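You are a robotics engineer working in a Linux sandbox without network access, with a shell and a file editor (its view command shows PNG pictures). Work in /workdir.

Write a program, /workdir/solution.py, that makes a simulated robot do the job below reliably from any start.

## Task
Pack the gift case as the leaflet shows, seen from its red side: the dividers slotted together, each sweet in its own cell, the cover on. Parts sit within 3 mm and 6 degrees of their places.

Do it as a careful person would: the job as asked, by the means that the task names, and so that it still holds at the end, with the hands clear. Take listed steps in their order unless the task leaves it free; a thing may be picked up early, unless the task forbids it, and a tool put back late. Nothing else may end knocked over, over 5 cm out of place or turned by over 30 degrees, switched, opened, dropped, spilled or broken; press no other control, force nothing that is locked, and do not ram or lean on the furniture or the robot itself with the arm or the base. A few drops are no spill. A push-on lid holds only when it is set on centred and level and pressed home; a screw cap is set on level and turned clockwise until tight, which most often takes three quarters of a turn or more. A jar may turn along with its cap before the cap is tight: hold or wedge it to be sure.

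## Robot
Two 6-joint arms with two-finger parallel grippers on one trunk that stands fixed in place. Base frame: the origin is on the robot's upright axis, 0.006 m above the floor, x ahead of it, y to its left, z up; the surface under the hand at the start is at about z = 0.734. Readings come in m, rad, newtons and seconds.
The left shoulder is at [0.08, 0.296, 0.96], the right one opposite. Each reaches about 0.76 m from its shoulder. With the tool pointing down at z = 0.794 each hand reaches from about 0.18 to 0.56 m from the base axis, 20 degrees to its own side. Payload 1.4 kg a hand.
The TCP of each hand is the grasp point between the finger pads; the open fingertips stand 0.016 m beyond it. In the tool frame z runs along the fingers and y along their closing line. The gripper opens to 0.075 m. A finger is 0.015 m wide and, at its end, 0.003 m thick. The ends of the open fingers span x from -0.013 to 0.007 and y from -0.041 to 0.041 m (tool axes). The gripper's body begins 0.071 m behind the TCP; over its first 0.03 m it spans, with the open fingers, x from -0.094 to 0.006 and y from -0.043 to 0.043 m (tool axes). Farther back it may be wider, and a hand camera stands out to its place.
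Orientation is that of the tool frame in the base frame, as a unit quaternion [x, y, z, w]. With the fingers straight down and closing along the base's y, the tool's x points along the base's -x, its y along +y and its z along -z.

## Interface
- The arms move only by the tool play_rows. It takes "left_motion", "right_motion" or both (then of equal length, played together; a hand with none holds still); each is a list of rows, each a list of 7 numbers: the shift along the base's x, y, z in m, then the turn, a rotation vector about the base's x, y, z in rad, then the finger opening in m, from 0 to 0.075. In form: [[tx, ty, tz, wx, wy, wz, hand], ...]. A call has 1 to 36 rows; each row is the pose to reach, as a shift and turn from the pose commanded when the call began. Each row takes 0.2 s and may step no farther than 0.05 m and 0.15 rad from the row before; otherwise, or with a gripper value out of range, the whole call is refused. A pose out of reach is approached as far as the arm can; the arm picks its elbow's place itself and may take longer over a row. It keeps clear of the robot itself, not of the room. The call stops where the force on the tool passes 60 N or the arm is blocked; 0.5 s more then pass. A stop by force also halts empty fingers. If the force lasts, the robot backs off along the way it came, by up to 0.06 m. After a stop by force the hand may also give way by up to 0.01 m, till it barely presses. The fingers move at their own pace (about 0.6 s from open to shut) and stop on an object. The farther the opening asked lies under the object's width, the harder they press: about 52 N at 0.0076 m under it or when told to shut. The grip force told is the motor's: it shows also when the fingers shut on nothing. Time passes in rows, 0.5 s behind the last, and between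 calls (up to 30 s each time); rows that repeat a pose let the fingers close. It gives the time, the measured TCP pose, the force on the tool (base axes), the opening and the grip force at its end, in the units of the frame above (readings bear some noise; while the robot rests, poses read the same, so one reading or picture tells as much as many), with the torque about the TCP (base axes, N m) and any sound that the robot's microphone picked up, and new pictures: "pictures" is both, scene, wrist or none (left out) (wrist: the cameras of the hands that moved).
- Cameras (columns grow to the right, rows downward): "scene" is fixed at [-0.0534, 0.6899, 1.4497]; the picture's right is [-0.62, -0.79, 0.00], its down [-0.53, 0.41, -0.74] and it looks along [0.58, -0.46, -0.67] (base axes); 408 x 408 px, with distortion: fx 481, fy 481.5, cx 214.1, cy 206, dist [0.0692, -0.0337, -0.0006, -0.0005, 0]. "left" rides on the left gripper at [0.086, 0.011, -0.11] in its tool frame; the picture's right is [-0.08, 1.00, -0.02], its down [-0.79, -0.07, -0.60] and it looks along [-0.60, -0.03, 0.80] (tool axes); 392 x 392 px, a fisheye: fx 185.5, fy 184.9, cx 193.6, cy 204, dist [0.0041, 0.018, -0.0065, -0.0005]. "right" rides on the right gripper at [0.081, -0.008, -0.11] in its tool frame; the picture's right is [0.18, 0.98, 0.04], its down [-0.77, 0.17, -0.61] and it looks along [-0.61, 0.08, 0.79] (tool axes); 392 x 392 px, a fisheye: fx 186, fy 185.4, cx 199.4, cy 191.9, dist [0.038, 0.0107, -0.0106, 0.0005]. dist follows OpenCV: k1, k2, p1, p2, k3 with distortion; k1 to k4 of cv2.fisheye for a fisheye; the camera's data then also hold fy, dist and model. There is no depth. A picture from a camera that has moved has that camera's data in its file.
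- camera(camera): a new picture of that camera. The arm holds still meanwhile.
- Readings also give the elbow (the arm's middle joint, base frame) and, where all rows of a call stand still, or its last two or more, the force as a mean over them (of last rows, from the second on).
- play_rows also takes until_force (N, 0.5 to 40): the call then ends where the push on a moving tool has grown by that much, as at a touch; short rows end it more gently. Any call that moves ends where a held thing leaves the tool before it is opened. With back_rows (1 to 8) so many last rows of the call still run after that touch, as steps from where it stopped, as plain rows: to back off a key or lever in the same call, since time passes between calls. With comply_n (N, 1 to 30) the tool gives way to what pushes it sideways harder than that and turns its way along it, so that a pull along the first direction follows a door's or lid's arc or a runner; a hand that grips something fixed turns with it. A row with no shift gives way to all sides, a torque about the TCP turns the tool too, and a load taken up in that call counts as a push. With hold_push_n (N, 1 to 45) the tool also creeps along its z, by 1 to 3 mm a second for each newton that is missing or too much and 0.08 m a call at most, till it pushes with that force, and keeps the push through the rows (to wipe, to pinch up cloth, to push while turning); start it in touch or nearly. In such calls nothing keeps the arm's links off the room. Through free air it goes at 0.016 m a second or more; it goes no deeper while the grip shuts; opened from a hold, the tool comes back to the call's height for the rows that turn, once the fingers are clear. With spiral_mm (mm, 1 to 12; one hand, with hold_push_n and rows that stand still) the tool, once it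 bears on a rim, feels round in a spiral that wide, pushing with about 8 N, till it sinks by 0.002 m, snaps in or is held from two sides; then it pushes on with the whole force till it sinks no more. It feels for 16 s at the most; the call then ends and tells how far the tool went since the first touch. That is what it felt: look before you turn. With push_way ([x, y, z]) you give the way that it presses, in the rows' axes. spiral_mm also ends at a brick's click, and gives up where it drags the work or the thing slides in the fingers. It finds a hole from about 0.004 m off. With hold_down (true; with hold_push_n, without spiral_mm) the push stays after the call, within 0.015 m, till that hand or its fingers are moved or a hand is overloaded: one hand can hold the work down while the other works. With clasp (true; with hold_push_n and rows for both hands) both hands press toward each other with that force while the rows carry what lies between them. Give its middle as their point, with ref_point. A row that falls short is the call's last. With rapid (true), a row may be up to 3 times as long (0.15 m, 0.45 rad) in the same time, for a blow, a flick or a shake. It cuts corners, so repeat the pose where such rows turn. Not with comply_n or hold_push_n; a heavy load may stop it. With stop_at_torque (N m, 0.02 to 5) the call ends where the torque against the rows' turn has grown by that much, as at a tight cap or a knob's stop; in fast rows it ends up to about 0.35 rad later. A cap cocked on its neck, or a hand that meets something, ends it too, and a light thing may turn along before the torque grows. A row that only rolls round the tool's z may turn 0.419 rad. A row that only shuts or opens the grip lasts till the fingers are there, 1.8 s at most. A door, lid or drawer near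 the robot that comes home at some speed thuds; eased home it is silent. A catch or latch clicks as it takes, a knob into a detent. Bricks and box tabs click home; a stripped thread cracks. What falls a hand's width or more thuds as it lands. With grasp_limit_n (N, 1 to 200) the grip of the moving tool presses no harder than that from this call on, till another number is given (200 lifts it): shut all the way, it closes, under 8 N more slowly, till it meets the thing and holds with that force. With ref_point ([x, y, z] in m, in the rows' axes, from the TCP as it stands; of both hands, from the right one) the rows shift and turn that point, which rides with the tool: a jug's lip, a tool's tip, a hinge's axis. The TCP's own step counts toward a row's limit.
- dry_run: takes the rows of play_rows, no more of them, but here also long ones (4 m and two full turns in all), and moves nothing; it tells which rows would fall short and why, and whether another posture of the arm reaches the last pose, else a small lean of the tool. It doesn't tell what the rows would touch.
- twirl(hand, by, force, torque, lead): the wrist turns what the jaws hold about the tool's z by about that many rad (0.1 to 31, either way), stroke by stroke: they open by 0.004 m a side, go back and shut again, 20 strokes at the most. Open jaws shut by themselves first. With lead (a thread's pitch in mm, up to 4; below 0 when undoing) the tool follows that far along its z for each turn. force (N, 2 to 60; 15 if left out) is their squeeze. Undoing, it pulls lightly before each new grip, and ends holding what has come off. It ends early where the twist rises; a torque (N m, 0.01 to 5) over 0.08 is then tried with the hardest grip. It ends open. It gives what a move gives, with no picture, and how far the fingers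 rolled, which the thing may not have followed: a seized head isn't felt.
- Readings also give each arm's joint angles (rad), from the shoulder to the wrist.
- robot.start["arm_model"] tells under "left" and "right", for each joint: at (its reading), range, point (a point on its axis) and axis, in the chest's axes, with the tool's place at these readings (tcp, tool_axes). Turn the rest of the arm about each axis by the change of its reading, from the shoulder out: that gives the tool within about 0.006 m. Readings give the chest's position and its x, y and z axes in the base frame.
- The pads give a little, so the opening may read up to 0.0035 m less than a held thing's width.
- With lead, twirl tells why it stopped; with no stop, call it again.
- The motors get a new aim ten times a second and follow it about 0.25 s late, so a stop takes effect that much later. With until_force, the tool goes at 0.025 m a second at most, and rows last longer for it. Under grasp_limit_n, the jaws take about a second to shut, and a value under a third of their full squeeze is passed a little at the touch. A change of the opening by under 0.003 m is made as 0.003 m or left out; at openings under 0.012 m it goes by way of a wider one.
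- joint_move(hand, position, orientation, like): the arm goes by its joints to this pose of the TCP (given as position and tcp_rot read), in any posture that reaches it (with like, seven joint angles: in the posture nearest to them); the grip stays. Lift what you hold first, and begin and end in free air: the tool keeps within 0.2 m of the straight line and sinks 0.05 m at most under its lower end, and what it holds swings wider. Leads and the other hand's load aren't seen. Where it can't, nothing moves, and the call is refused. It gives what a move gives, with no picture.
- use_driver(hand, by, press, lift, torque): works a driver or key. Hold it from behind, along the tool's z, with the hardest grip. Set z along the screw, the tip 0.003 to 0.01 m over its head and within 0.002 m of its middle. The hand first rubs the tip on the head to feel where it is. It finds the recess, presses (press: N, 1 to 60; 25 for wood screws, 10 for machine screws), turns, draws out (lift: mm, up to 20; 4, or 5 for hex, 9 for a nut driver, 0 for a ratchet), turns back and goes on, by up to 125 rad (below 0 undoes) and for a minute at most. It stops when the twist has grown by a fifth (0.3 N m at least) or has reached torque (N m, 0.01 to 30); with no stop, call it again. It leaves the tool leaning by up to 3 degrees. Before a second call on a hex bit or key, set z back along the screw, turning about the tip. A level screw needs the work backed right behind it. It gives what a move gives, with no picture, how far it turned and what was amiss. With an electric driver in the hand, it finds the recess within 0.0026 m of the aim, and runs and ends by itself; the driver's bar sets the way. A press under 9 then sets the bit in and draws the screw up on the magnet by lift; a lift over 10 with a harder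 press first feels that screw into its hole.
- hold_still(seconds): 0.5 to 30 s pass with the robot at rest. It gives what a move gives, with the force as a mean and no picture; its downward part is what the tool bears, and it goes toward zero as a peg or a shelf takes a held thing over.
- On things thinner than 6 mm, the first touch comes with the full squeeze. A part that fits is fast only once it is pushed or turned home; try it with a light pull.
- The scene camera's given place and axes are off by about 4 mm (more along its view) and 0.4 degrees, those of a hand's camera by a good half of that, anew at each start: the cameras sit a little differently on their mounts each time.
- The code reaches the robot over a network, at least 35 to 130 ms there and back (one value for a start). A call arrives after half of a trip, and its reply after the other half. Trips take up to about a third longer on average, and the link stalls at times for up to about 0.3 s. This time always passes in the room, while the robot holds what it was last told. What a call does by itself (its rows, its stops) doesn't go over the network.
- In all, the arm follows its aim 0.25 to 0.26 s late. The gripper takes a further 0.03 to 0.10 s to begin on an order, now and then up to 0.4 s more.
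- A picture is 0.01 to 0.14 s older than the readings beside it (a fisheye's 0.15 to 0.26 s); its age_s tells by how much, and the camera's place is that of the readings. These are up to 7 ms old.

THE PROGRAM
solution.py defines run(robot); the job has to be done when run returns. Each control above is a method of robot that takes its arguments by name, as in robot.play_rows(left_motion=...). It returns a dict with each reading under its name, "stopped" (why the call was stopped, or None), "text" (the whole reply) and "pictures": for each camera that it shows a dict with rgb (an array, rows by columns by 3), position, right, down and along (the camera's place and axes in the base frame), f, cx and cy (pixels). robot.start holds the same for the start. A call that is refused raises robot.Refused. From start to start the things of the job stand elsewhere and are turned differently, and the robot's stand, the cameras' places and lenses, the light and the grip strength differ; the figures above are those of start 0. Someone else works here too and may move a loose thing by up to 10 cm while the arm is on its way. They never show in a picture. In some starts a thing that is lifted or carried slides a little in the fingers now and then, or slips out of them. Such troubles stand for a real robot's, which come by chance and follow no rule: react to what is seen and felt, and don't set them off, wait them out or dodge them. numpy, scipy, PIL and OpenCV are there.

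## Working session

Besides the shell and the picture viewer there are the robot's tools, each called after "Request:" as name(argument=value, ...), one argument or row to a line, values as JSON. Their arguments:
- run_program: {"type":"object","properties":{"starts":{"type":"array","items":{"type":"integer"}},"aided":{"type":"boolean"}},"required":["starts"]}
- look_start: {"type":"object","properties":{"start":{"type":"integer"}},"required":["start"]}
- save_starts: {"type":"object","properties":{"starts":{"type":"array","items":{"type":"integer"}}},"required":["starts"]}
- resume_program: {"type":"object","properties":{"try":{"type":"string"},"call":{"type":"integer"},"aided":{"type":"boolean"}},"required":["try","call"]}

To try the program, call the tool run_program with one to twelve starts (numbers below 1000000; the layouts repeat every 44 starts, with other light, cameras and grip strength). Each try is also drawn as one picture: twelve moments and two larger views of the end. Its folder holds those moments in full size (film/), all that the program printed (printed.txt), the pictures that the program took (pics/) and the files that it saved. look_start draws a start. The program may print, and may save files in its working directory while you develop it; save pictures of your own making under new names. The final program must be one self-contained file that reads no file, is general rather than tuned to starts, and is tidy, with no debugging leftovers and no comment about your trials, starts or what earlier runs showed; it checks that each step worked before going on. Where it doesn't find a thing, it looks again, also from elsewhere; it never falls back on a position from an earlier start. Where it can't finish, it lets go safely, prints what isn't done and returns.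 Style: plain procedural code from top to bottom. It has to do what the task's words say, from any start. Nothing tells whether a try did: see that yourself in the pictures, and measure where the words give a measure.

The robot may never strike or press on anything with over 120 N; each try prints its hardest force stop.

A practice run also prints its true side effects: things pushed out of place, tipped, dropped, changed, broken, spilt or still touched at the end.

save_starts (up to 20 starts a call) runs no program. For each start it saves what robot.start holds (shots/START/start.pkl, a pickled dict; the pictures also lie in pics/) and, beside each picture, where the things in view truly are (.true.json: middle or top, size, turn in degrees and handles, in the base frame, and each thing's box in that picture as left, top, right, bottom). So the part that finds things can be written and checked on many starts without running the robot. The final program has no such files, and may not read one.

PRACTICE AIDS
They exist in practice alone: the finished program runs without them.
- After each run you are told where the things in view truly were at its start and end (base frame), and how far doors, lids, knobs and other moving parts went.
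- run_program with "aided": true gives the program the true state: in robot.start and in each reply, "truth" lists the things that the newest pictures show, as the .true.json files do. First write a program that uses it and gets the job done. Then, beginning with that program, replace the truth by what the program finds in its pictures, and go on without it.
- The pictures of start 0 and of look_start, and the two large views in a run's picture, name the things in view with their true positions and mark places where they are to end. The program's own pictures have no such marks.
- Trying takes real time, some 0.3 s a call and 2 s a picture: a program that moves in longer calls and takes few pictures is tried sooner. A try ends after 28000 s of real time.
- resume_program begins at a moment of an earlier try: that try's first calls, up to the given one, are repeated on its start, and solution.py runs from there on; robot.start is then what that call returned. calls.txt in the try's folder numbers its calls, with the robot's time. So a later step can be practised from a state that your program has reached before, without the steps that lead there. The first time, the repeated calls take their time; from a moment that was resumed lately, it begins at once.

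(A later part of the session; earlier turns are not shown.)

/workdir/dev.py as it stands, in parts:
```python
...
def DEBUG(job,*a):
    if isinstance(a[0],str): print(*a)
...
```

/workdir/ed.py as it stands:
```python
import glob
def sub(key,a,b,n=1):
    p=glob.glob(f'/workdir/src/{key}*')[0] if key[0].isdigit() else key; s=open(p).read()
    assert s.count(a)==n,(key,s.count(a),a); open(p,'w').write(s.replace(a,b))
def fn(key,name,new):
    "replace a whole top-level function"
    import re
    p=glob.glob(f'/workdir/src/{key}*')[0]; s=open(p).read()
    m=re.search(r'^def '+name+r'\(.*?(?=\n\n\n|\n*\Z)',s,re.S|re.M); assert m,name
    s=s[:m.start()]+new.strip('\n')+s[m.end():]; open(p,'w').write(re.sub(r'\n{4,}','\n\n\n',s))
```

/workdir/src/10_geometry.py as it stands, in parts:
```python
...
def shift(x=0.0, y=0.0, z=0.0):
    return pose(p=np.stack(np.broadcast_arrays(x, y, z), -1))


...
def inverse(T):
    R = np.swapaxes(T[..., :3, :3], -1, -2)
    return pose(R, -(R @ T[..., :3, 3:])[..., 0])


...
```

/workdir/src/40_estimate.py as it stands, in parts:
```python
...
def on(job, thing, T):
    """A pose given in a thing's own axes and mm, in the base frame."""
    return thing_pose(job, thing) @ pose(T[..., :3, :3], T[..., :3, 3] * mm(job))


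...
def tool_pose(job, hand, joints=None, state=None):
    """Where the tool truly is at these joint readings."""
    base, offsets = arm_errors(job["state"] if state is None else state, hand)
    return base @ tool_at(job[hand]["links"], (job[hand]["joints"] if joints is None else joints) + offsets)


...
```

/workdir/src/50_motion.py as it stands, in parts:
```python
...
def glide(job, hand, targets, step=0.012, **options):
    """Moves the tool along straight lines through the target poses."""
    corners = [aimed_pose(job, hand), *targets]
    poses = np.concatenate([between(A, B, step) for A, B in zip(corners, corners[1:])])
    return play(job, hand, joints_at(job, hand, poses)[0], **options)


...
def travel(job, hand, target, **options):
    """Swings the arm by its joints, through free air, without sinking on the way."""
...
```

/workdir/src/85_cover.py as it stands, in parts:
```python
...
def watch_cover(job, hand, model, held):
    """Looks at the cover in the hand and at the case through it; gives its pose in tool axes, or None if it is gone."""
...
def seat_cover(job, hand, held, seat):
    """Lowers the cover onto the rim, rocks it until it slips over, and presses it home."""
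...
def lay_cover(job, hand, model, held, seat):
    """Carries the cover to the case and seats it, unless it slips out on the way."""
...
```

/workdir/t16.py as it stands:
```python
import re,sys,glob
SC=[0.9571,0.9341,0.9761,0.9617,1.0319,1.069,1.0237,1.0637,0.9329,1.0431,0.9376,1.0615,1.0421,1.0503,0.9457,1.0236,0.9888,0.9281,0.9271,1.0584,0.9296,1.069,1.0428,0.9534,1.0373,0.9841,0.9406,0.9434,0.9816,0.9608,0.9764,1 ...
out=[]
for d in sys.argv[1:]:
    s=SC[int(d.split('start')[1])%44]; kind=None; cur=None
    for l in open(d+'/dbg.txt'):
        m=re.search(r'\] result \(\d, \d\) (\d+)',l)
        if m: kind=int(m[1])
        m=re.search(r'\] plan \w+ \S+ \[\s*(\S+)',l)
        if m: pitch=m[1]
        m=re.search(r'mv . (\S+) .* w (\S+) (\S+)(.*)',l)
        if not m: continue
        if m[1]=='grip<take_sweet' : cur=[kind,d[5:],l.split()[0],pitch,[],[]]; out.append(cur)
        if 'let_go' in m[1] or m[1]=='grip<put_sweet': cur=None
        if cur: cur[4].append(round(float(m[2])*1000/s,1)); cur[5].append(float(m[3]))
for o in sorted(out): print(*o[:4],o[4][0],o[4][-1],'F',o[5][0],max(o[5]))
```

```bash
cd /workdir && cat src/70_dividers.py
```

```text
# ---------------------------------------------------------------- dividers

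def plan_divider(job, source, seat):
    """Chooses hand and grip so that both places are within reach with as little lean of the divider as can be."""
    pitch, offset, side, lean = np.meshgrid(np.arange(-20, 36, 5) * DEG, np.array([-54, 0, 54]) * mm(job),
                                            [0, np.pi], np.arange(-24, 25) * DEG, indexing="ij")
    hold = shift(offset, 0, DIVIDER_HEIGHT * mm(job) - 9 * MM) @ pointing(0, pitch) @ shift(z=-FINGERTIP)
    plans = []
    for hand in HANDS:
        costs = []
        for place, weight in ((source, 1.5), (seat, 1.0)):
            tools = place @ spin("z", side) @ spin("x", lean) @ hold
            room = np.min([joints_at(job, hand, shift(z=z) @ tools)[1] for z in (-0.005, 0.04)], 0)
            cost = weight * np.abs(lean) / DEG + 150 * np.maximum(0.02 - room, 0) + 1000 * (room < 0.005)
            costs.append(cost.reshape(*cost.shape[:2], -1))
        total = costs[0].min(2) + costs[1].min(2) + (np.abs(pitch - 5 * DEG) / (20 * DEG) + 40 * np.abs(offset))[..., 0, 0]
        best = np.unravel_index(total.argmin(), total.shape)
        ways = [(side[best].flat[cost[best].argmin()], lean[best].flat[cost[best].argmin()]) for cost in costs]
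        plans.append((total[best], hand, hold[best][0, 0], ways))
    cost, hand, hold, ways = min(plans, key=lambda plan: plan[0])
    DEBUG(job, "plan", hand, cost, SIX(hold), np.degrees(ways).ravel())
    if cost >= 1000:
        raise Trouble("a divider or its place is out of reach")
    return hand, hold, ways


def divider_leeway(along, across, up, roll, tilt, yaw):
    return np.diag(1 / np.r_[np.array([along, across, up]) * MM, np.array([roll, tilt, yaw]) * DEG] ** 2)


def in_jaws(held):
    """The nearest pose of a divider that lies flat between the fingers."""
    across = np.array([0, np.sign(held[1, 1]), 0])
    along = unit(held[:3, 0] * [1, 0, 1])
    return pose(np.c_[along, across, np.cross(along, across)], held[:3, 3] * [1, 0, 1])


def take_divider(job, hand, thing, source, lean, hold):
    """Grips the divider that stands at source in the rack or case and lifts it; gives its pose in tool axes."""
    def grasp(height):
        return shift(z=height) @ on(job, thing, source) @ spin("x", lean) @ hold

    scene = rack_model(job) if thing == "rack" else case_model(job)
    opening = 0.013 if any(in_case(job, sweet["point"]) for sweet in job["sweets"]) else 0.02
    travel(job, hand, grasp(0.06), opening=opening)
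    if not locate(job, look(job, hand), thing, scene):
        return None
    glide(job, hand, [grasp(0.02)])
    if not locate(job, look(job, hand), thing, scene):
        return None
    glide(job, hand, [grasp(0)], 0.005)
    steer(job, hand, grasp(0), (1.5 * MM, 1 * MM, 0.8 * DEG))
    if not seize(job, hand, 200, 1 * MM, 4.5 * MM):
        let_go(job, hand, opening)
        return None
    locate(job, look(job, hand), thing, scene)
    held = in_jaws(inverse(tool_pose(job, hand)) @ on(job, thing, source))
    glide(job, hand, [grasp(0.012)], 0.002)
    glide(job, hand, [grasp(0.06)])
    return held


def watch_divider(job, hand, material, model, held):
    """Looks at the divider in the hand and at the case under it; gives its pose in tool axes, or None if it is gone."""
    if not job[hand]["holding"]:
        return None
    view = look(job, hand)
    fit = fit_held(job, view, model, in_jaws(held), divider_leeway(2, 0.4, 0.6, 0.4, 0.4, 0.4))
    held = fit["pose"] if fit["share"] > 0.3 else held
    job[hand]["load"] = [carry(held, corners * mm(job)) for corners, _ in divider_solids(material)]
    locate(job, past_load(job, view), "case", case_model(job))
    return held


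def fitting(job, hand, material, held, seat, lean):
    """What the steps of an insertion have in common. Its x axis points to the end of the divider that goes in first."""
    pivot = shift(z=DIVIDER_HEIGHT / 2 * mm(job) * (material == GOLD))
    fits = [{"hand": hand, "half": DIVIDER_LENGTH[material] / 2 * mm(job), "lean": pivot @ spin("x", way * lean) @ inverse(pivot),
             "seat": on(job, "case", seat) @ spin("z", angle), "held": held @ spin("z", angle), "trim": 0.0}
            for way, angle in ((1, 0), (-1, np.pi))]
    rooms = [joints_at(job, hand, tool_for(fit, np.array([0, 0, 0, 15, 27]) * MM))[1] for fit in fits]
    outward = [fit["seat"][:3, 0] @ unit(fit["seat"][:3, 3] - job[hand]["links"]["root"]) for fit in fits]
    return fits[np.argmax(np.minimum(rooms, 0.008) + 0.1 * MM * np.array(outward))]


def tool_for(fit, offsets):
    """The tool pose for five offsets of a divider from its seat: along it, sideways at both ends, upward at both ends."""
    along, y1, y2, z1, z2 = np.moveaxis(offsets, -1, 0)
    tilts = spin("z", (y1 - y2) / 2 / fit["half"]) @ spin("y", (z2 - z1) / 2 / fit["half"]) @ fit["lean"]
    return fit["seat"] @ shift(along, (y1 + y2) / 2, (z1 + z2) / 2) @ tilts @ inverse(fit["held"])


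def offsets_of(job, fit, joints=None):
    T = inverse(fit["seat"]) @ tool_pose(job, fit["hand"], joints) @ fit["held"]
    ends = T[..., :3, 3:] + T[..., :3, :1] * [fit["half"], -fit["half"]]
    return np.concatenate([T[..., :1, 3], ends[..., 1, :], ends[..., 2, :]], -1)


def work_in(job, fit, offsets, forces=(0, 0, 0, 0, 0), sway=(0, 0, 0, 0, 0)):
    """Aims at five offsets (mm), adds forces (N) along them and sways to and fro (mm); gives the offsets reached.

    Where friction leaves the part out of line, a sideways force is built up until it is in line again.
    """
    hand = fit["hand"]
    slopes = (offsets_of(job, fit, job[hand]["joints"] + 1e-5 * np.eye(6)) - offsets_of(job, fit)) / 1e-5
    swing = np.outer(np.interp(np.arange(25 if np.any(sway) else 1), [0, 6, 18, 24], [0, 1, -1, 0]), sway)
    for run_up in (7, 3, 3, 3, 3, 3):
        pushes = forces + swing / 3 + fit["trim"] * np.array([0, 1, 1, 0, 0])
        path = joints_at(job, hand, tool_for(fit, (offsets + swing) * MM))[0] + pushes @ slopes.T / JOINT_STIFFNESS
        play(job, hand, np.r_[np.linspace(aimed_joints(job, hand), path[0], run_up)[1:-1], path])
        now, swing = offsets_of(job, fit) / MM, swing[:1]
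        DEBUG(job, "now" if abs(now[1:3].mean()) < 1.8 else "  off", np.array(offsets), np.array(sway), fit["trim"], now)
        if abs(now[1:3].mean()) < 1.8:
            break
        fit["trim"] = np.clip(fit["trim"] - 0.06 * now[1:3].mean(), -2.5, 2.5)
    return now


def enter_grooves(job, fit, deeper=0):
    """Slides the leading end along the wall into its groove, then the other end over the rim into its own."""
    rim = (CASE_TOP - CASE_FLOOR) * mm(job) / MM
    low = rim - np.clip(0.7 / (abs(fit["lean"][2, 1]) + 0.01), 3, 9) - deeper
    work_in(job, fit, [-5, 0, 0, rim + 3, rim + 15])
    steer(job, fit["hand"], tool_for(fit, np.array([-5, 0, 0, low, rim + 6]) * MM), (1.5 * MM, 1 * MM, 0.6 * DEG), 4)
    DEBUG(job, "now", offsets_of(job, fit) / MM)
    for wide in (1.8, 2.4, 3):
        rode_over = work_in(job, fit, [0, 0, 0, low, rim + 5], [1.4, 0, 0, 0, 0], [0, wide, wide / 3, 0, 0])[0] > 7.5
        if rode_over:
            return deeper < 5 and enter_grooves(job, fit, deeper + 2.5)
        if work_in(job, fit, [0.5, 0, 0, low, rim - 3], [0.8, 0, 0, 0, -1], [0, 0, wide, 0, 0])[3:].max() < rim - 2.5:
            return True
    return False


def enter_notches(job, fit):
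    """Slides the tilted divider lengthwise until it straddles the two below it, then sideways into their notches."""
    top = DIVIDER_HEIGHT * mm(job) / MM
    work_in(job, fit, [-3, 0, 0, top + 4, top + 14])
    steer(job, fit["hand"], tool_for(fit, np.array([-3, 0, 0, top - 3, top + 7]) * MM), (1.5 * MM, 1.5 * MM, 0.6 * DEG), 3)
    DEBUG(job, "now", offsets_of(job, fit) / MM)
    for wide in (2, 3, 4, 5):
        now = work_in(job, fit, [0, 0, 0, top - 8, top], [0.5, 0, 0, -1.2, -0.6], [wide, 0, 0, 0, 0])
        if now[3:].mean() < top - 4.5:
            break
    else:
        return False
    for sway in ((2.5, 2.5), (5, 3), (3, 5), (6, 6)):
        now = work_in(job, fit, [0, 0, 0, top / 2 - 5, top / 2 - 1], [0.5, 0, 0, -1, -1], [0, *sway, 0, 0])
        if now[3:].mean() < top / 2 - 4.5:
            return True
    return False


def push_home(job, fit):
    """Pushes a divider down as far as its lean allows, and tells whether it then stands in line with its seat."""
    goal = max((CASE_TOP - CASE_FLOOR) * mm(job) / MM - 1 / (abs(fit["lean"][2, 1]) + 0.01), 0)
    now = offsets_of(job, fit) / MM
    for wide in (0, 0, 1, 1, 2, 3):
        level = max(now[3:].mean() - 7, goal)
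        now = work_in(job, fit, [0, 0, 0, level, level], [0, 0, 0, -1, -1], [wide / 2, wide, wide, 0, 0])
        if now[3:].max() < goal + 2 and abs(now[1:3]).max() < 3.5:
            return True
    return False


def divider_in(job, view, slot):
    """The material of the divider in a slot of the rack, or None: its top shows, or it hides the slot's dark line."""
    def looks(y, z, x=range(-75, 76, 5)):
        points = carry(place, box(x, y, [z]) * mm(job))
        return np.median(sample(view["looks"], pixels(job, view, points)).reshape(len(x), len(y), 3), 0)

    place = on(job, "rack", slot_pose(slot))
    red, blue, bright = (looks(range(-3, 4), DIVIDER_HEIGHT) - looks([0], RACK_SEAT, (-96, -93, 93, 96))).T
    slanting = abs(unit(carry(inverse(place), eye_pose(job, view)[:3, 3])[1:])[0]) > 0.45
    hidden = slanting and looks((-5, 5), RACK_SEAT)[:, 2].min() - looks((-1, 0, 1), RACK_SEAT)[:, 2].min() < 0.35
    return GREEN if red.min() < -0.33 else GOLD if hidden or np.minimum(-blue, bright - blue).max() > 0.15 else None


def spot_rack(job, hand, swing):
    """Finds the rack afresh and reads which divider stands in each slot. Tells whether it was about where it should be."""
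    expected, slots = thing_pose(job, "rack")[:3, 3], range(len(RACK_SLOTS))
    view = look_at(job, hand, expected, 0.22, swing, 24)
    job["racked"] = dict.fromkeys(slots, OTHER)
    if not find(job, [view], "rack", rack_model(job), centre=expected, reach=0.13):
        find(job, look_round(job), "rack", rack_model(job))
        return False
    job["racked"] = {slot: divider_in(job, view, slot) for slot in slots if divider_in(job, view, slot)}
    DEBUG(job, "slots", job["racked"])
    return np.linalg.norm(thing_pose(job, "rack")[:3, 3] - expected) < 0.04


def inspect_divider(job, hand, material, seat, distance):
    """Looks along a seat, then across it; gives the pose in the case (mm) of the divider at or near it, or None."""
    round_it = [(corners, OTHER if own == OTHER else ANYTHING) for corners, own in placed(case_and_contents(job), inverse(seat))]
    model = make_model(divider_solids(material) + round_it, 2, ANYTHING)
    way = carry(inverse(on(job, "case", seat)), job[hand]["links"]["root"])
    standing, stiffness = seat, divider_leeway(1, 4, 6, 4, 3, 2)
    for angle, slant in ((0, 20), (np.pi / 2, 44)):
        swing = np.clip(wrap(angle - np.arctan2(way[1], way[0]), np.pi), -1, 1)
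        view = look_at(job, hand, on(job, "case", seat)[:3, 3], distance, swing, slant)
        locate(job, view, "case", case_model(job))
        fit = fit_held(job, view, model, inverse(tool_pose(job, hand)) @ on(job, "case", standing), stiffness)
        standing, stiffness = within(job, "case", tool_pose(job, hand) @ fit["pose"]), stiffness + fit["information"] / 8
        DEBUG(job, "inspect", fit["share"], to_six(inverse(seat) @ standing) * [1, 1, 1, 57, 57, 57], REL(["divider"]))
    return standing if fit["share"] > 0.45 else None


def is_home(seat, standing):
    ends = box((-80, 80), [0], [DIVIDER_HEIGHT / 2])
    return abs(carry(inverse(seat) @ standing, ends) - ends).max() < 3


def insert_divider(job, hand, material, held, seat, lean):
    """Carries a divider to the case and works it in. One that had to be held leaning drops home when it is let go."""
    model = make_model(divider_solids(material), 2, ANYTHING)
    travel(job, hand, on(job, "case", seat) @ shift(z=0.06) @ spin("x", lean) @ inverse(held))
    for attempt in range(10):
        glide(job, hand, [on(job, "case", seat) @ shift(z=0.036) @ spin("x", lean) @ inverse(held)], 0.003)
        held = watch_divider(job, hand, material, model, held)
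        if held is None:
            break
        DEBUG(job, "try")
        fit = fitting(job, hand, material, held, seat, lean)
        entered = enter_grooves(job, fit) if material == GREEN else enter_notches(job, fit)
        DEBUG(job, "result", entered, REL(["divider"]))
        if entered and push_home(job, fit):
            break
    let_go(job, hand, 0.013)


def pack_divider(job, number):
    """Slots a divider in. Once it has left the rack, it is looked for in the case first, and set right if need be."""
    material, seat = DIVIDER_SEATS[number]
    taken = number in job["packed"]
    job["packed"].discard(number)
    needed = sum(DIVIDER_SEATS[k][0] == material for k in range(len(DIVIDER_SEATS)) if k not in job["packed"])
    hand = plan_divider(job, on(job, "rack", slot_pose(1)), on(job, "case", seat))[0]
    for attempt in range(10):
        thing, source = "case", inspect_divider(job, hand, material, seat, 0.17 + 0.02 * (attempt % 3)) if taken else None
        if source is None:
            spotted = spot_rack(job, hand, (0, 0.6, -0.6)[attempt % 3])
            slots = [slot for slot in job["racked"] if spotted and job["racked"][slot] == material]
            if len(slots) < (needed if taken else 1):
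                continue
            job["visited"].append(min(slots, key=job["visited"].count))
            thing, source = "rack", slot_pose(job["visited"][-1])
        elif is_home(seat, source):
            job["packed"].add(number)
            return
        hand, hold, ((side, lean), (seat_side, seat_lean)) = plan_divider(job, on(job, thing, source), on(job, "case", seat))
        make_way(job, hand)
        held = take_divider(job, hand, thing, source @ spin("z", side), lean, hold)
        if held is not None:
            taken = True
            insert_divider(job, hand, material, held, seat @ spin("z", seat_side), seat_lean)
    raise Trouble("a divider could not be found, taken or slotted in")
```

```bash
cd /workdir && cat src/85_cover.py src/80_sweets.py
```

```text
# ---------------------------------------------------------------- the cover

def cover_hold(job, pitch):
    return shift(z=(COVER_TOP - 5) * mm(job)) @ pointing(0, pitch) @ shift(z=8 * MM - FINGERTIP)


def plan_cover(job, source, hands=HANDS):
    """The best way to carry the cover by its knob: its cost, the hand, the tool's pose on the cover, and its seat."""
    pitch, yaw, quarter = np.meshgrid(np.arange(10, 57, 2) * DEG, np.arange(0, 360, 5) * DEG, np.arange(4) * np.pi / 2, indexing="ij")
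    hold, seat = spin("z", yaw) @ cover_hold(job, pitch), shift(z=COVER_SEAT) @ spin("z", quarter)
    plans = []
    for hand in hands:
        cost = ((pitch / DEG - 22) / 15) ** 2
        for tools in (source @ hold, on(job, "case", seat) @ hold):
            joints, room = joints_at(job, hand, tools)
            room = np.minimum(room, joints_at(job, hand, shift(z=0.05) @ tools)[1])
            twist = abs(joints[..., 4] - np.pi / 2) + 0.3 * abs(joints[..., 5])
            cost = cost + twist + 200 * np.maximum(0.03 - room, 0) + 1000 * (room < 0.004)
        best = np.unravel_index(cost.argmin(), cost.shape)
        plans.append((cost[best], hand, hold[best], seat[best]))
    return min(plans, key=lambda plan: plan[0])


def spot_cover(job, hand, model):
    """Looks at the cover from two sides and makes it the item. Tells whether it was found about where it should be."""
    def view_from(swing, slant):
        view = look_at(job, hand, job["cover"] + [0, 0, floor + 0.03], 0.195, swing, slant)
        if inside:
            locate(job, view, "case", case_model(job), 0.25)
        return view

    inside = in_case(job, job["cover"])
    floor = COVER_SEAT * mm(job) * inside
    view = view_from(0.7, 16)
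    score, x, y, _ = search(job, [view], "cover", job["cover"], 0.14, floor=floor)[0]
    DEBUG(job, "cover", score, x, y)
    if score < 0.4 and not inside:
        job["cover"][:2] = search(job, look_round(job), "cover")[0, 1:3]
        return False
    if score >= 0.4:
        moved, job["cover"][:2] = np.linalg.norm(job["cover"][:2] - [x, y]), (x, y)
        if moved > 0.03:
            return False
    _, x, y, yaw = search(job, [view], "band", job["cover"], 0.012, floor=floor)[0]
    place = [*job["cover"][:2], floor, place_of(job, "case")[3]] if inside else [x, y, floor, yaw]
    suppose(job, "item", place, [5 * MM, 5 * MM, 4 * MM * inside, 2 * DEG])
    return locate(job, view, "item", model) and locate(job, view_from(-0.7, 44 if inside else 16), "item", model)


def take_cover(job, hand, model, hold):
    """Grips the cover by its knob and lifts it; gives its pose in tool axes, or None."""
    def grasp(height):
        return shift(z=height) @ thing_pose(job, "item") @ hold

    travel(job, hand, grasp(0.06), opening=0.045)
    for height in (0.025, 0.002):
        glide(job, hand, [grasp(height)], 0.005)
        if not locate(job, look(job, hand), "item", model, 0.3):
            rise(job, hand, 0.05)
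            return None
    steer(job, hand, grasp(0), (1.2 * MM, 1.2 * MM, 0.8 * DEG))
    if not seize(job, hand, 30, 20 * mm(job), 30 * mm(job)):
        let_go(job, hand, 0.045)
        return None
    held = inverse(tool_pose(job, hand)) @ thing_pose(job, "item")
    glide(job, hand, [grasp(0.06 - place_of(job, "item")[2])], 0.005)
    return held


def watch_cover(job, hand, model, held):
    """Looks at the cover in the hand and at the case through it; gives its pose in tool axes, or None if it is gone."""
    if not job[hand]["holding"]:
        return None
    view = look(job, hand)
    fit = fit_held(job, view, model, held, leeway(1.2 * MM, 1 * DEG, [0, 0, COVER_TOP * MM]))
    locate(job, view, "case", case_model(job), 0.25)
    return fit["pose"] if fit["share"] > 0.4 else held


def seat_cover(job, hand, held, seat):
    """Lowers the cover onto the rim, rocks it until it slips over, and presses it home."""
    fit = {"hand": hand, "half": CASE_OUTER * mm(job), "lean": np.eye(4), "seat": on(job, "case", seat), "held": held, "trim": 0.0}
    rim = (CASE_TOP - COVER_SEAT) * mm(job) / MM
    steer(job, hand, tool_for(fit, np.array([0, 0, 0, rim + 5, rim + 5]) * MM), (0.8 * MM, 3 * MM, 0.5 * DEG))
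    ease(job, hand, tool_for(fit, np.array([0, 0, 0, 2, 2]) * MM))
    DEBUG(job, "now", offsets_of(job, fit) / MM)
    for sway in ((0, 0, 0), (3, 0, 0), (0, 3, 3), (0, 3, -3), (4, 4, 4), (4, -4, -4), (0, 5, -5)):
        if work_in(job, fit, [0, 0, 0, 0, 0], [0, 0, 0, -1, -1], [*sway, 0, 0])[3:].mean() < 1.5:
            return work_in(job, fit, [0, 0, 0, 0, 0], [0, 0, 0, -5, -5])[3:].mean() < 1.5
    return False


def lay_cover(job, hand, model, held, seat):
    """Carries the cover to the case and seats it, unless it slips out on the way."""
    for move, height in [(travel, 0.04)] + 3 * [(glide, 0.024)]:
        if not job[hand]["holding"]:
            return
        move(job, hand, shift(z=height) @ on(job, "case", seat) @ inverse(held))
        job["cover"][:2] = (tool_pose(job, hand) @ held)[:2, 3]
        held = watch_cover(job, hand, model, held)
        DEBUG(job, "try")
        if held is None or move is glide and seat_cover(job, hand, held, seat):
            return


def put_cover(job):
    model = make_model(cover_solids(), 4, ANYTHING)
    for attempt in range(8):
        hand = plan_cover(job, shift(*job["cover"]))[1]
        if not spot_cover(job, hand, model):
            continue
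        off = place_of(job, "item") - place_of(job, "case") - [0, 0, COVER_SEAT * mm(job), 0]
        DEBUG(job, "result", off * [1000, 1000, 1000, 57.3], REL(["cover"]))
        if abs(off[:3]).max() < 2.5 * MM and abs(wrap(off[3], np.pi / 2)) < 2 * DEG:
            return
        cost, _, hold, seat = plan_cover(job, thing_pose(job, "item"), [hand])
        DEBUG(job, "plan", hand, cost, SIX(hold))
        held = take_cover(job, hand, model, hold) if cost < 1000 else None
        if held is not None:
            lay_cover(job, hand, model, held, seat)
            let_go(job, hand, 0.045)
    raise Trouble("the cover could not be found, reached or seated")


# ---------------------------------------------------------------- sweets

# The limit of the grip's force for each kind, and the width (mm) beyond which a soft sweet is never squeezed.
SWEET_GRIPS = {BEEHIVE: (1, 0), JAM: (1, 0), RUM: (1, 0), PUNCH: (1.5, 28.3), MARZIPAN: (1.5, 30.8)}
SAME_CELL = 0.014


def cell_point(job, cell):
    row, column = cell
    return on(job, "case", shift((row - 1) * CELL, (1 - column) * CELL, CASE_FLOOR))[:3, 3]


def sweet_model(job, sweet, T):
    """The model of a sweet at a pose in the base frame, with the things near it that may hide part of it."""
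    near = case_and_dividers(job)
    for other in job["sweets"]:
        if other is not sweet and not other["lost"]:
            near += placed(sweet_solids(other["kind"]), within(job, "case", shift(*other["point"])))
    near = [(corners, CLUTTER) for corners, _ in placed(near, inverse(within(job, "case", T)))
            if (corners.min(0) < 50).all() and (corners.max(0) > [-50, -50, 13]).all()]
    return make_model(sweet_solids(sweet["kind"]) + near, 3, CLUTTER)


def sweet_hold(job, pitch):
    """The tool's pose from the foot of a sweet: low enough to hold it, high enough not to drag a divider up."""
    return shift(z=12.5 * mm(job) + 2 * MM) @ pointing(0, pitch) @ shift(z=2 * MM - FINGERTIP)


def clearance(job, sweet, tools, opening):
    """How far the fingers keep from the cells' walls and from the other sweets."""
    outline = [[x, side * (opening / 2 / MM + thick), 16 - up] for up, thick in ((0, 3), (8, 4), (16, 5), (24, 6.5), (32, 8), (48, 15))
               for x in (6, -up / 2, -6 - 0.9 * up) for side in (1, -1)]
    points = np.array(outline) * MM @ np.swapaxes(tools[..., :3, :3], -1, -2) + tools[..., None, :3, 3]
    X = carry(inverse(thing_pose(job, "case")), points) / mm(job)
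    square = abs(X[..., :2]).max(-1)
    aside = np.where(square < 1.5 * CELL, (CELL - DIVIDER_THICKNESS) / 2 - abs(wrap(X[..., :2], CELL)).max(-1), square - CASE_OUTER)
    gaps = [np.maximum(aside, X[..., 2] - CASE_TOP - 1)]
    for other in job["sweets"]:
        if other is not sweet:
            X = (points - other["point"]) / mm(job)
            gaps.append(np.maximum(np.hypot(X[..., 0], X[..., 1]) - SWEET_RADIUS, X[..., 2] - SWEET_HEIGHT))
    return np.min(gaps, (0, -1)) * mm(job)


def sweet_opening(job, point):
    return (41 if in_case(job, point) else 48) * mm(job)


def plan_sweet(job, sweet, source, goal, hands=HANDS):
    """The best way to carry a sweet upright between two points: its cost, the hand, its pitch and its yaw at both ends."""
    pitch, yaw = np.meshgrid(np.arange(0, 49, 4) * DEG, np.arange(-120, 121, 7.5) * DEG + place_of(job, "case")[3], indexing="ij")
    plans = []
    for hand in hands:
        costs = []
        for point in (source, goal):
            tools = shift(*point) @ spin("z", yaw) @ sweet_hold(job, pitch)
            joints, room = joints_at(job, hand, tools)
            room = np.minimum(room, joints_at(job, hand, shift(z=0.05) @ tools)[1])
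            tight = np.maximum(4 - clearance(job, sweet, tools, sweet_opening(job, point)) / MM, 0)
            twist = abs(joints[..., 4] - np.pi / 2) + 0.3 * abs(joints[..., 5])
            costs.append(0.15 * tight ** 2 + twist + 150 * np.maximum(0.03 - room, 0) + 2000 * (room < 0.006))
        if np.linalg.norm(goal - source) <= SAME_CELL:
            costs = [np.mean(costs, 0)] * 2
        total = costs[0].min(1) + costs[1].min(1) + ((pitch[:, 0] / DEG - 12) / 15) ** 2 + 2 * (hand != job["working"])
        best = total.argmin()
        plans.append((total[best], hand, pitch[best, 0], *(yaw[best, cost[best].argmin()] for cost in costs)))
    return min(plans)


def next_move(job, sweet, cell, hands=HANDS):
    """Where to carry a sweet next, and how: to its cell, or to an empty one from where the other hand can take it on."""
    source, goal = sweet["point"], cell_point(job, cell)
    plan = plan_sweet(job, sweet, source, goal, hands)
    moves = [(plan[0], goal, plan)]
    if plan[0] > 25:
        for between_cell in np.ndindex(3, 3):
            stop = cell_point(job, between_cell)
            if min(np.linalg.norm(other["point"] - stop) for other in job["sweets"]) > 0.03:
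                plan = plan_sweet(job, sweet, source, stop, hands)
                cost = plan[0] + plan_sweet(job, sweet, stop, goal)[0] + 10 * (job["order"][between_cell] == sweet["kind"])
                moves.append((cost, stop, plan))
    return min(moves, key=lambda move: move[0])


def stands_there(job, view, sweet):
    """Makes a sweet the item, and tells whether its model fits near its recorded place."""
    floor, doubt = (CASE_FLOOR, 0) if in_case(job, sweet["point"]) else (TRAY_FLOOR, 1 * MM)
    suppose(job, "item", [*sweet["point"][:2], floor * mm(job), 0], [4 * MM, 4 * MM, doubt, 0])
    sweet["lost"] = not locate(job, view, "item", sweet_model(job, sweet, thing_pose(job, "item")), 0.55)
    if not sweet["lost"]:
        sweet["point"], sweet["not at"] = thing_pose(job, "item")[:3, 3], []
    return not sweet["lost"]


def spot_sweet(job, hand, sweet):
    """Looks down on a sweet. Tells whether it stands about where it should; if not, it is searched for."""
    expected = sweet["point"].copy()
    for distance, swing in ((0.18, 0), (0.2, 0.7), (0.28, -0.7)):
        view = look_at(job, best_eye(job, hand, expected), expected + [0, 0, 0.015], distance, swing)
        if in_case(job, expected):
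            locate(job, view, "case", case_model(job))
            if stands_there(job, view, sweet):
                return True
        sweet["lost"] = True
        note_sweets(job, [view], centre=expected, reach=0.16)
        if np.linalg.norm(sweet["point"] - expected) > 0.025:
            return False
        if stands_there(job, view, sweet):
            return True
    sweet["not at"] = sweet["not at"][-1:] + [expected]
    note_sweets(job, look_round(job))
    return False


def take_sweet(job, hand, sweet, yaw, pitch):
    """Grips the item softly; gives its pose in tool axes, or None."""
    def grasp(height):
        return shift(z=height) @ thing_pose(job, "item") @ spin("z", yaw) @ sweet_hold(job, pitch)

    def look_again():
        view = look(job, hand)
        if in_case(job, sweet["point"]):
            locate(job, view, "case", case_model(job))
        return locate(job, view, "item", sweet_model(job, sweet, thing_pose(job, "item")), 0.5)

    opening, (force, narrowest) = sweet_opening(job, sweet["point"]), SWEET_GRIPS[sweet["kind"]]
    make_way(job, hand)
    travel(job, hand, grasp(0.055), opening=opening)
    glide(job, hand, [grasp(0.03)])
    if look_again():
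        steer(job, hand, grasp(0.017), (1.2 * MM, 2.5 * MM, 1 * DEG), 3)
        ease(job, hand, grasp(0.001))
        look_again()
        if (tool_pose(job, hand) - grasp(0))[2, 3] < 6 * MM:
            steer(job, hand, grasp(0), (1.2 * MM, 0.8 * MM, 1 * DEG), 3)
            DEBUG(job, "grasp", SIX(inverse(grasp(0)) @ tool_pose(job, hand))[:2], (tool_pose(job, hand) - grasp(0))[2, 3] / MM)
            if seize(job, hand, force, 24 * mm(job), 37 * mm(job), narrowest * mm(job)):
                held = inverse(tool_pose(job, hand)) @ thing_pose(job, "item") @ spin("z", yaw)
                return shift(y=-held[1, 3]) @ held
    let_go(job, hand, opening)
    return None


def watch_sweet(job, hand, sweet, held):
    """Looks at the sweet in the hand and at the case under it; gives its pose in tool axes."""
    view, model = look(job, hand), sweet_model(job, sweet, tool_pose(job, hand) @ held)
    fit = fit_held(job, view, model, held, leeway(np.array([1, 0.4, 1.5]) * MM, np.array([0.2, 0.2, 0.01]) * DEG))
    held = fit["pose"] if fit["share"] > 0.5 else held
    job[hand]["load"] = [carry(held, lathe([(SWEET_RADIUS, 0), (SWEET_RADIUS, SWEET_HEIGHT)], 8) * mm(job))]
    locate(job, past_load(job, view), "case", case_model(job), 0.3)
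    return held


def put_sweet(job, hand, sweet, held, goal, yaw):
    """Brings the gripped sweet to just over a point on the floor of the case, unless it slips out on the way."""
    def over(height):
        return shift(z=height) @ thing_pose(job, "case") @ spot @ inverse(held)

    def slipped():
        sweet["point"][:2] = (tool_pose(job, hand) @ held)[:2, 3]
        return not job[hand]["holding"]

    spot = inverse(thing_pose(job, "case")) @ shift(*goal) @ spin("z", yaw)
    if np.linalg.norm(goal - sweet["point"]) > SAME_CELL:
        rise(job, hand, 0.055, 0.004)
        if slipped():
            return
        travel(job, hand, over(0.05))
        if slipped():
            return
        glide(job, hand, [over(0.036)], 0.004)
        held = watch_sweet(job, hand, sweet, held)
        steer(job, hand, over(0.025), (1.5 * MM, 3 * MM, 1 * DEG))
        if slipped():
            return
        ease(job, hand, over(0.006))
    else:
        steer(job, hand, over(0.004), (1 * MM, 1.5 * MM, 1.5 * DEG), 4)
    held = watch_sweet(job, hand, sweet, held)
    for height in (0.0025, 0.004):
        if slipped() or steer(job, hand, over(height), (0.6 * MM, 1.5 * MM, 1.5 * DEG), 4):
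            break
    DEBUG(job, "now", SIX(inverse(over(0) @ held) @ tool_pose(job, hand) @ held))


def pack_sweet(job, cell, tolerance):
    """Brings a sweet of the right kind to a cell, and shifts it there until it is seen to stand in the middle."""
    kind = job["order"][cell]
    choice = [sweet for sweet in job["sweets"] if sweet["cell"] == cell]
    choice = choice or [sweet for sweet in job["sweets"] if sweet["kind"] == kind and sweet["cell"] is None]
    sweet = min(choice, key=lambda sweet: next_move(job, sweet, cell)[0] + 500 * sweet["lost"])
    sweet["cell"] = cell
    for attempt in range(12):
        hand = next_move(job, sweet, cell)[2][1]
        if not spot_sweet(job, hand, sweet):
            continue
        off = np.linalg.norm((sweet["point"] - cell_point(job, cell))[:2])
        DEBUG(job, "result", cell, kind, (carry(inverse(thing_pose(job, "case")), sweet["point"]) / mm(job)).round(1), off / MM, NEAR(sweet["point"]))
        if off < tolerance:
            return
        tolerance = min(tolerance + 0.15 * MM * (off < SAME_CELL), 2.6 * MM)
        cost, goal, (_, _, pitch, yaw, goal_yaw) = next_move(job, sweet, cell, [hand])
        DEBUG(job, "plan", hand, cost, np.degrees([pitch, yaw, goal_yaw]), goal - cell_point(job, cell))
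        held = take_sweet(job, hand, sweet, yaw, pitch) if cost < 1000 else None
        if held is not None:
            put_sweet(job, hand, sweet, held, goal, goal_yaw)
            let_go(job, hand, 35 * mm(job) + 5 * MM)
    raise Trouble("a sweet could not be found, reached or set in its cell")
```

```bash
cd /workdir && python3 - <<'E'
from ed import *
fn('85','lay_cover','''def lay_cover(job, hand, model, held, seat):
    """Carries the cover to the case and seats it, unless it slips out on the way."""
    def over(height):
        return shift(z=height) @ on(job, "case", seat) @ inverse(held)

    for attempt in range(4):
        if not job[hand]["holding"]:
            return
        if attempt == 0:
            travel(job, hand, over(0.04))
        else:
            glide(job, hand, [over(0.024)])
        job["cover"][:2] = (tool_pose(job, hand) @ held)[:2, 3]
        held = watch_cover(job, hand, model, held)
        DEBUG(job, "try")
        if held is None or attempt and seat_cover(job, hand, held, seat):
            return
''')
E
grep -n STEP runs/022_start34/dbg.txt | tail -3; grep -n STEP runs/022_start0/dbg.txt | tail -3; cat brief.sh seg.sh
```

```text
586:[402] STEP front row of sweets
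745:[523] STEP last check of the packing
800:[549] STEP cover
192:[124] STEP gold divider
243:[157] STEP back row of sweets
404:[270] STEP middle row of sweets
#!/bin/bash
# brief.sh run from to [width]: log without moves (but with stops)
awk -v a=$2 -v b=$3 '{n=substr($1,2)+0} n>=a && n<=b' runs/$1/dbg.txt | grep -vE " mv .* w [-0-9.e]+ [-0-9.]+ *$" | sed -E "s/ lag .* F / F /; s/  +/ /g; s/\[ /[/g; s/ \]/]/g; s/\('(green|gold )', \[[-0-9, ]+1[56]\], 0\),? ?//g; s/([0-9]\.[0-9])[0-9]([] ])/\1\2/2g" | cut -c1-${4:-130}
#!/bin/bash
# seg.sh run from to [width]
awk -v a=$2 -v b=$3 '{n=substr($1,2)+0} n>=a && n<=b' runs/$1/dbg.txt | sed -E "s/  +/ /g; s/\[ /[/g; s/\('(green|gold )', \[[-0-9, ]+\], 0\),? ?//g" | cut -c1-${4:-190}
```

```bash
cd /workdir && ./brief.sh 022_start34 549 600 150 | head -70
```

```text
[549] fit case 0.93 524 [0.2 -0.3 -0.0 0.2 0.1 0.0]
[549] fit item 0.93 102 [-0.5 -0.2 0.2 -0.0 0.0 -0.0]
[549] result (2, 2) 12 [56. -56.3 5.8] 0.2157 ('jam b', [55.5, -56.3, 17.2], 0)
[549] STEP cover
[551] cover 0.3442 0.6341 -0.3477
[567] cover 0.3486 0.6324 -0.3465
[583] cover 0.3418 0.6324 -0.3465
[599] cover 0.3496 0.6345 -0.3486
```

```bash
cd /workdir && ./brief.sh 022_start0 296 380 170 | head -70
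```

```text
[297] now [1.2 -0.08 6.5 0.0 -0.5 0.0]
[302] fit case 0.59 714 [-0.7 -1.6 -0. 0.0 -0.1 0.0]
[302] fit item 1 45 [-0.36 1.4 1.4 0.0 -0.0 0.0]
[302] result (1, 2) 11 [-0.3 -55.5 5.8] 0.7622 ('punch', [0.4, -55.8, 18.8], 0)
[304] sweet 10 0.8542 [2.62 -5.2]
[304] sweet 12 1.099 [0.05 -1.8]
[304] sweet 13 0.6609 [3.79 1.8]
[304] sweet 13 0.7564 [0.12 -1.8]
[304] sweet 14 0.9036 [0. -3.82]
[304] fit item 1 46 [-1.24 1.3 1.3 0.0 0.0 -0.0]
[304] result (1, 1) 14 [-188.1 267.2 4.] 312.3 ('marzi', [-184.2, 267.5, 18.8], 0)
[304] plan left 0.6934 [20. 5.61 -39.3] [0. 0. 0.]
[307] fit item 1 58 [-0.34 1.1 0.5 0.0 -0.0 0.0]
[311] fit item 0.98 63 [-0.7 0.6 -0.6 0.0 0.0 0.0]
[313] grasp [-0.43 0.2] 0.5732
[314] mv l grip<seize [339.4 323.2 760.6] F [1.4, 0.9, 0.4] w 0.0291 0.1 stopped in row 8 (left hand): the held thing left the tool; the commanded pose is now the measure
[319] fit held 0.6 35 [-3.54 0.2 0.7 -0. -0. -0.]
[319] fit case 0.66 575 [-1.4 -1.0 -1.2 0.1 -0.1 0.2]
[322] fit held 0.72 32 [3.3 -0.4 -0.6 0.0 0. 0.]
[322] fit case 0.66 580 [-0.7 -2.4 -0.4 0.1 -0.4 -0.2]
[323] now [-0.05 0.4 3.1 -0.1 0.0 -0.0]
[328] fit case 0.66 775 [-0.9 -0.5 0.1 0.0 -0. -0.0]
[328] fit item 0.61 62 [-8.8 1.2 4.0 0.0 0. -0.0]
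[328] fit item 0.61 62 [-8.8 1.2 4.0 0.0 0. -0.0]
[330] fit case 0.61 682 [0.6 0.3 0.8 0.1 -0.4 0.3]
[330] fit item 0.67 54 [0.5 6.3 -2.9 -0. -0.0 0.0]
[330] fit item 0.67 54 [0.5 6.3 -2.9 -0. -0.0 0.0]
[332] fit case 0.57 766 [-1.5 0.0 0.9 -0.2 0.4 -0.1]
[332] fit item 0.9 39 [-0.22 4.2 -0.4 0.0 -0. 0.]
[332] fit item 0.9 39 [-0.22 4.2 -0.4 0.0 -0. 0.]
[345] sweet 10 0.9275 [-0.51 1.2]
[345] sweet 12 1.079 [1.48 1.2]
[345] sweet 13 0.8975 [-0.5 -2.64]
[345] sweet 13 0.864 [-0.38 -0.6]
[345] sweet 14 0.8637 [-203.82 236.0]
[348] sweet 10 0.8525 [0. -1.91]
[348] sweet 12 1.098 [-1.91 0.]
[348] sweet 13 0.6956 [0. 1.91]
[348] sweet 14 0.9617 [74.61 -44.]
[350] sweet 12 1.099 [1.91 0.]
[350] sweet 13 0.8111 [0. 1.91]
[350] sweet 14 0.8852 [-1.91 0.]
[350] fit item 0.93 44 [2.9 0.6 -3.7 0.0 -0.0 -0.0]
[350] result (1, 1) 14 [-114.7 214.4 3.8] 232.6 ('marzi', [-112.2, 212.6, 18.8], 0)
[350] plan left 0.7009 [20. -1.88 -39.3] [0. 0. 0.]
[353] fit item 0.82 57 [0.8 1.3 -0.9 0.0 0.0 0.0]
[356] fit item 0.83 59 [0.9 0.4 -0.7 0.0 -0. 0.0]
[358] grasp [0.14 0.9] -0.4248
[363] fit held 0.56 32 [0.2 0.2 -0.1 -0.0 0. -0.]
[363] fit case 0.67 561 [-1.3 -0.7 -1.2 0.0 -0.0 0.1]
[366] fit held 0.62 32 [-2.8 0.2 3.2 -0. 0. -0.]
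[366] fit case 0.64 584 [-0.5 -1.9 -0.8 0.1 -0.5 -0.2]
[374] now [0.35 -0.2 5.9 0.1 -0.0 0.1]
[379] fit case 0.64 778 [-0.6 -0.2 0.2 -0.0 0.0 0.0]
[379] fit item 0.59 54 [-4.6 0.7 2.2 0.0 -0.0 -0.0]
[379] fit item 0.59 54 [-4.6 0.7 2.2 0.0 -0.0 -0.0]
```

```bash
cd /workdir && ./seg.sh 022_start0 311 326 260 | head -40;  ./seg.sh 022_start0 357 364 200; grep -n "^31[4-6]\b" runs/022_start0/calls.txt | cut -c1-400; python3 t16.py runs/022_start* | tail -30
```

```text
[311] fit item 0.98 63 [-0.79 0.6 -0.69 0.01 0.03 0.01]
[312] mv l steer<take_sweet [339.5 323.5 762.1] lag [0.7 -0.1 1.7] [-3 -5 -5 10 -5 1] F [-0.2, 0.2, 0.2] w 0.0461 0.2 
[313] mv l steer<take_sweet [339.2 323.8 761.7] lag [0.9 0.1 2.1] [-3 -8 -2 6 -5 0] F [0.0, -0.6, 0.5] w 0.0461 0 
[313] grasp [-0.43 0.26] 0.5732
[314] mv l grip<seize [339.4 323.2 760.6] lag [1.1 -0.5 1.1] [1 -4 1 -2 -2 0] F [1.4, 0.9, 0.4] w 0.0291 0.1 stopped in row 8 (left hand): the held thing left the tool; the commanded pose is now the measured one stopped in row 8 (left hand): the held thing lef
[315] mv l glide<rise [337.3 322.6 812.7] lag [-2.1 0. -3. ] [-2 6 8 -8 -3 -1] F [-0.2, 0.0, -0.9] w 0.0291 0 
[317] mv l travel<put_sweet [544.9 91.9 815.1] lag [-0.3 0.4 2.6] [1 -10 8 -3 5 4] F [-7.0, 3.1, -0.5] w 0.0291 0 
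[318] mv l glide<put_sweet [545.3 89.6 803.2] lag [1. 0.5 4.6] [0 -9 -1 3 6 7] F [0.2, 0.3, -0.2] w 0.0291 0.2 
[319] fit held 0.6 35 [-3.54 0.26 0.73 -0. -0. -0. ]
[319] fit case 0.66 575 [-1.44 -1.08 -1.28 0.16 -0.11 0.21]
[320] mv l steer<put_sweet [545.5 88.8 790.9] lag [1.5 0.2 3.6] [-2 -6 -1 0 0 2] F [0.6, 1.0, 0.8] w 0.0291 0 
[321] mv l ease<put_sweet [544.3 88. 771.1] lag [1.5 0. 5. ] [-2 -12 4 -2 -1 -1] F [0.2, -0.7, 0.5] w 0.0291 0.1 
[322] fit held 0.72 32 [3.38 -0.43 -0.63 0.01 0. 0. ]
[322] fit case 0.66 580 [-0.76 -2.49 -0.41 0.14 -0.47 -0.21]
[323] mv l steer<put_sweet [544.8 89.9 765.6] lag [1.9 0.5 4.4] [-3 -9 0 1 -4 -3] F [0.1, 0.0, 0.7] w 0.0291 0 
[323] now [-0.05 0.43 3.15 -0.16 0.04 -0.08]
[324] mv l let_go<pack_sweet [544.8 90.1 765.4] lag [1.8 0.7 3.9] [-3 -10 4 -4 -2 -2] F [0.3, 0.0, 1.2] w 0.0291 0.1 
[325] mv l grip<let_go [544.4 89.7 765.1] lag [1.3 0.3 3.6] [-2 -9 3 -2 -4 -3] F [-0.8, -0.3, -0.4] w 0.0381 0.1 
[326] mv l glide<rise [543.1 89.5 810.3] lag [-0.6 0.9 -4.6] [-1 10 -1 -1 -1 -1] F [-1.2, 0.5, -0.9] w 0.0381 0.1 
[357] mv l steer<take_sweet [413.2 281.9 760.2] lag [-0.4 1.2 1.2] [-3 -6 4 -1 0 -1] F [-1.4, 0.3, 1.0] w 0.0451 0 
[358] mv l steer<take_sweet [413.8 281.8 760.2] lag [-0.2 1.3 0.8] [-4 -4 2 1 0 0] F [-0.7, -0.3, -0.3] w 0.0451 0.1 
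[358] grasp [0.14 0.96] -0.4248
[359] mv l grip<seize [413.7 281.8 760.2] lag [-0.3 1.3 0.8] [-4 -4 3 1 0 0] F [0.4, -0.1, 0.4] w 0.0291 0 
[360] mv l glide<rise [412.3 281.4 811.7] lag [-1.4 -0.6 -3.6] [2 10 2 -3 0 2] F [0.7, -0.4, -0.1] w 0.0291 0.2 
[361] mv l travel<put_sweet [544.9 90. 815.2] lag [1. 0.5 2.9] [-1 -6 -1 1 2 3] F [-3.5, 1.9, -1.6] w 0.0291 0.2 
[362] mv l glide<put_sweet [545.3 89.6 802.7] lag [1.6 0.5 4.4] [-2 -8 -2 3 0 2] F [-0.5, 0.2, 0.3] w 0.0291 0.1 
[363] fit held 0.56 32 [0.25 0.22 -0.11 -0.01 0. -0. ]
[363] fit case 0.67 561 [-1.37 -0.75 -1.21 0.07 -0.09 0.11]
[364] mv l steer<put_sweet [543.7 89.4 790.1] lag [1.4 0.8 4. ] [-2 -14 13 -11 1 1] F [0.0, 0.2, -0.1] w 0.0291 0 
314:314 590.2 s play_rows
315:315 594.0 s play_rows
316:316 594.8 s joint_move
```

```bash
cd /workdir && cat t16.py; cat runs/022_start0/printed.txt | tail -5; ls runs/022_start0
```

```text
import re,sys,glob
SC=[0.9571,0.9341,0.9761,0.9617,1.0319,1.069,1.0237,1.0637,0.9329,1.0431,0.9376,1.0615,1.0421,1.0503,0.9457,1.0236,0.9888,0.9281,0.9271,1.0584,0.9296,1.069,1.0428,0.9534,1.0373,0.9841,0.9406,0.9434,0.9816,0.9608,0.9764,1.0319,0.9728,1.032,1.0468,0.9279,0.969,1.0434,1.056,0.9691,1.0299,0.9483,1.0616,0.9457]
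out=[]
for d in sys.argv[1:]:
    s=SC[int(d.split('start')[1])%44]; kind=None; cur=None
    for l in open(d+'/dbg.txt'):
        m=re.search(r'\] result \(\d, \d\) (\d+)',l)
        if m: kind=int(m[1])
        m=re.search(r'\] plan \w+ \S+ \[\s*(\S+)',l)
        if m: pitch=m[1]
        m=re.search(r'mv . (\S+) .* w (\S+) (\S+)(.*)',l)
        if not m: continue
        if m[1]=='grip<take_sweet' : cur=[kind,d[5:],l.split()[0],pitch,[],[]]; out.append(cur)
        if 'let_go' in m[1] or m[1]=='grip<put_sweet': cur=None
        if cur: cur[4].append(round(float(m[2])*1000/s,1)); cur[5].append(float(m[3]))
for o in sorted(out): print(*o[:4],o[4][0],o[4][-1],'F',o[5][0],max(o[5]))
Stopped: a sweet could not be found, reached or set in its cell. Not done: middle row of sweets, front row of sweets, last check of the packing, cover.
calls.txt
dbg.txt
film
film.png
log.pkl
mov.pkl
pics
printed.txt
solution.py
```

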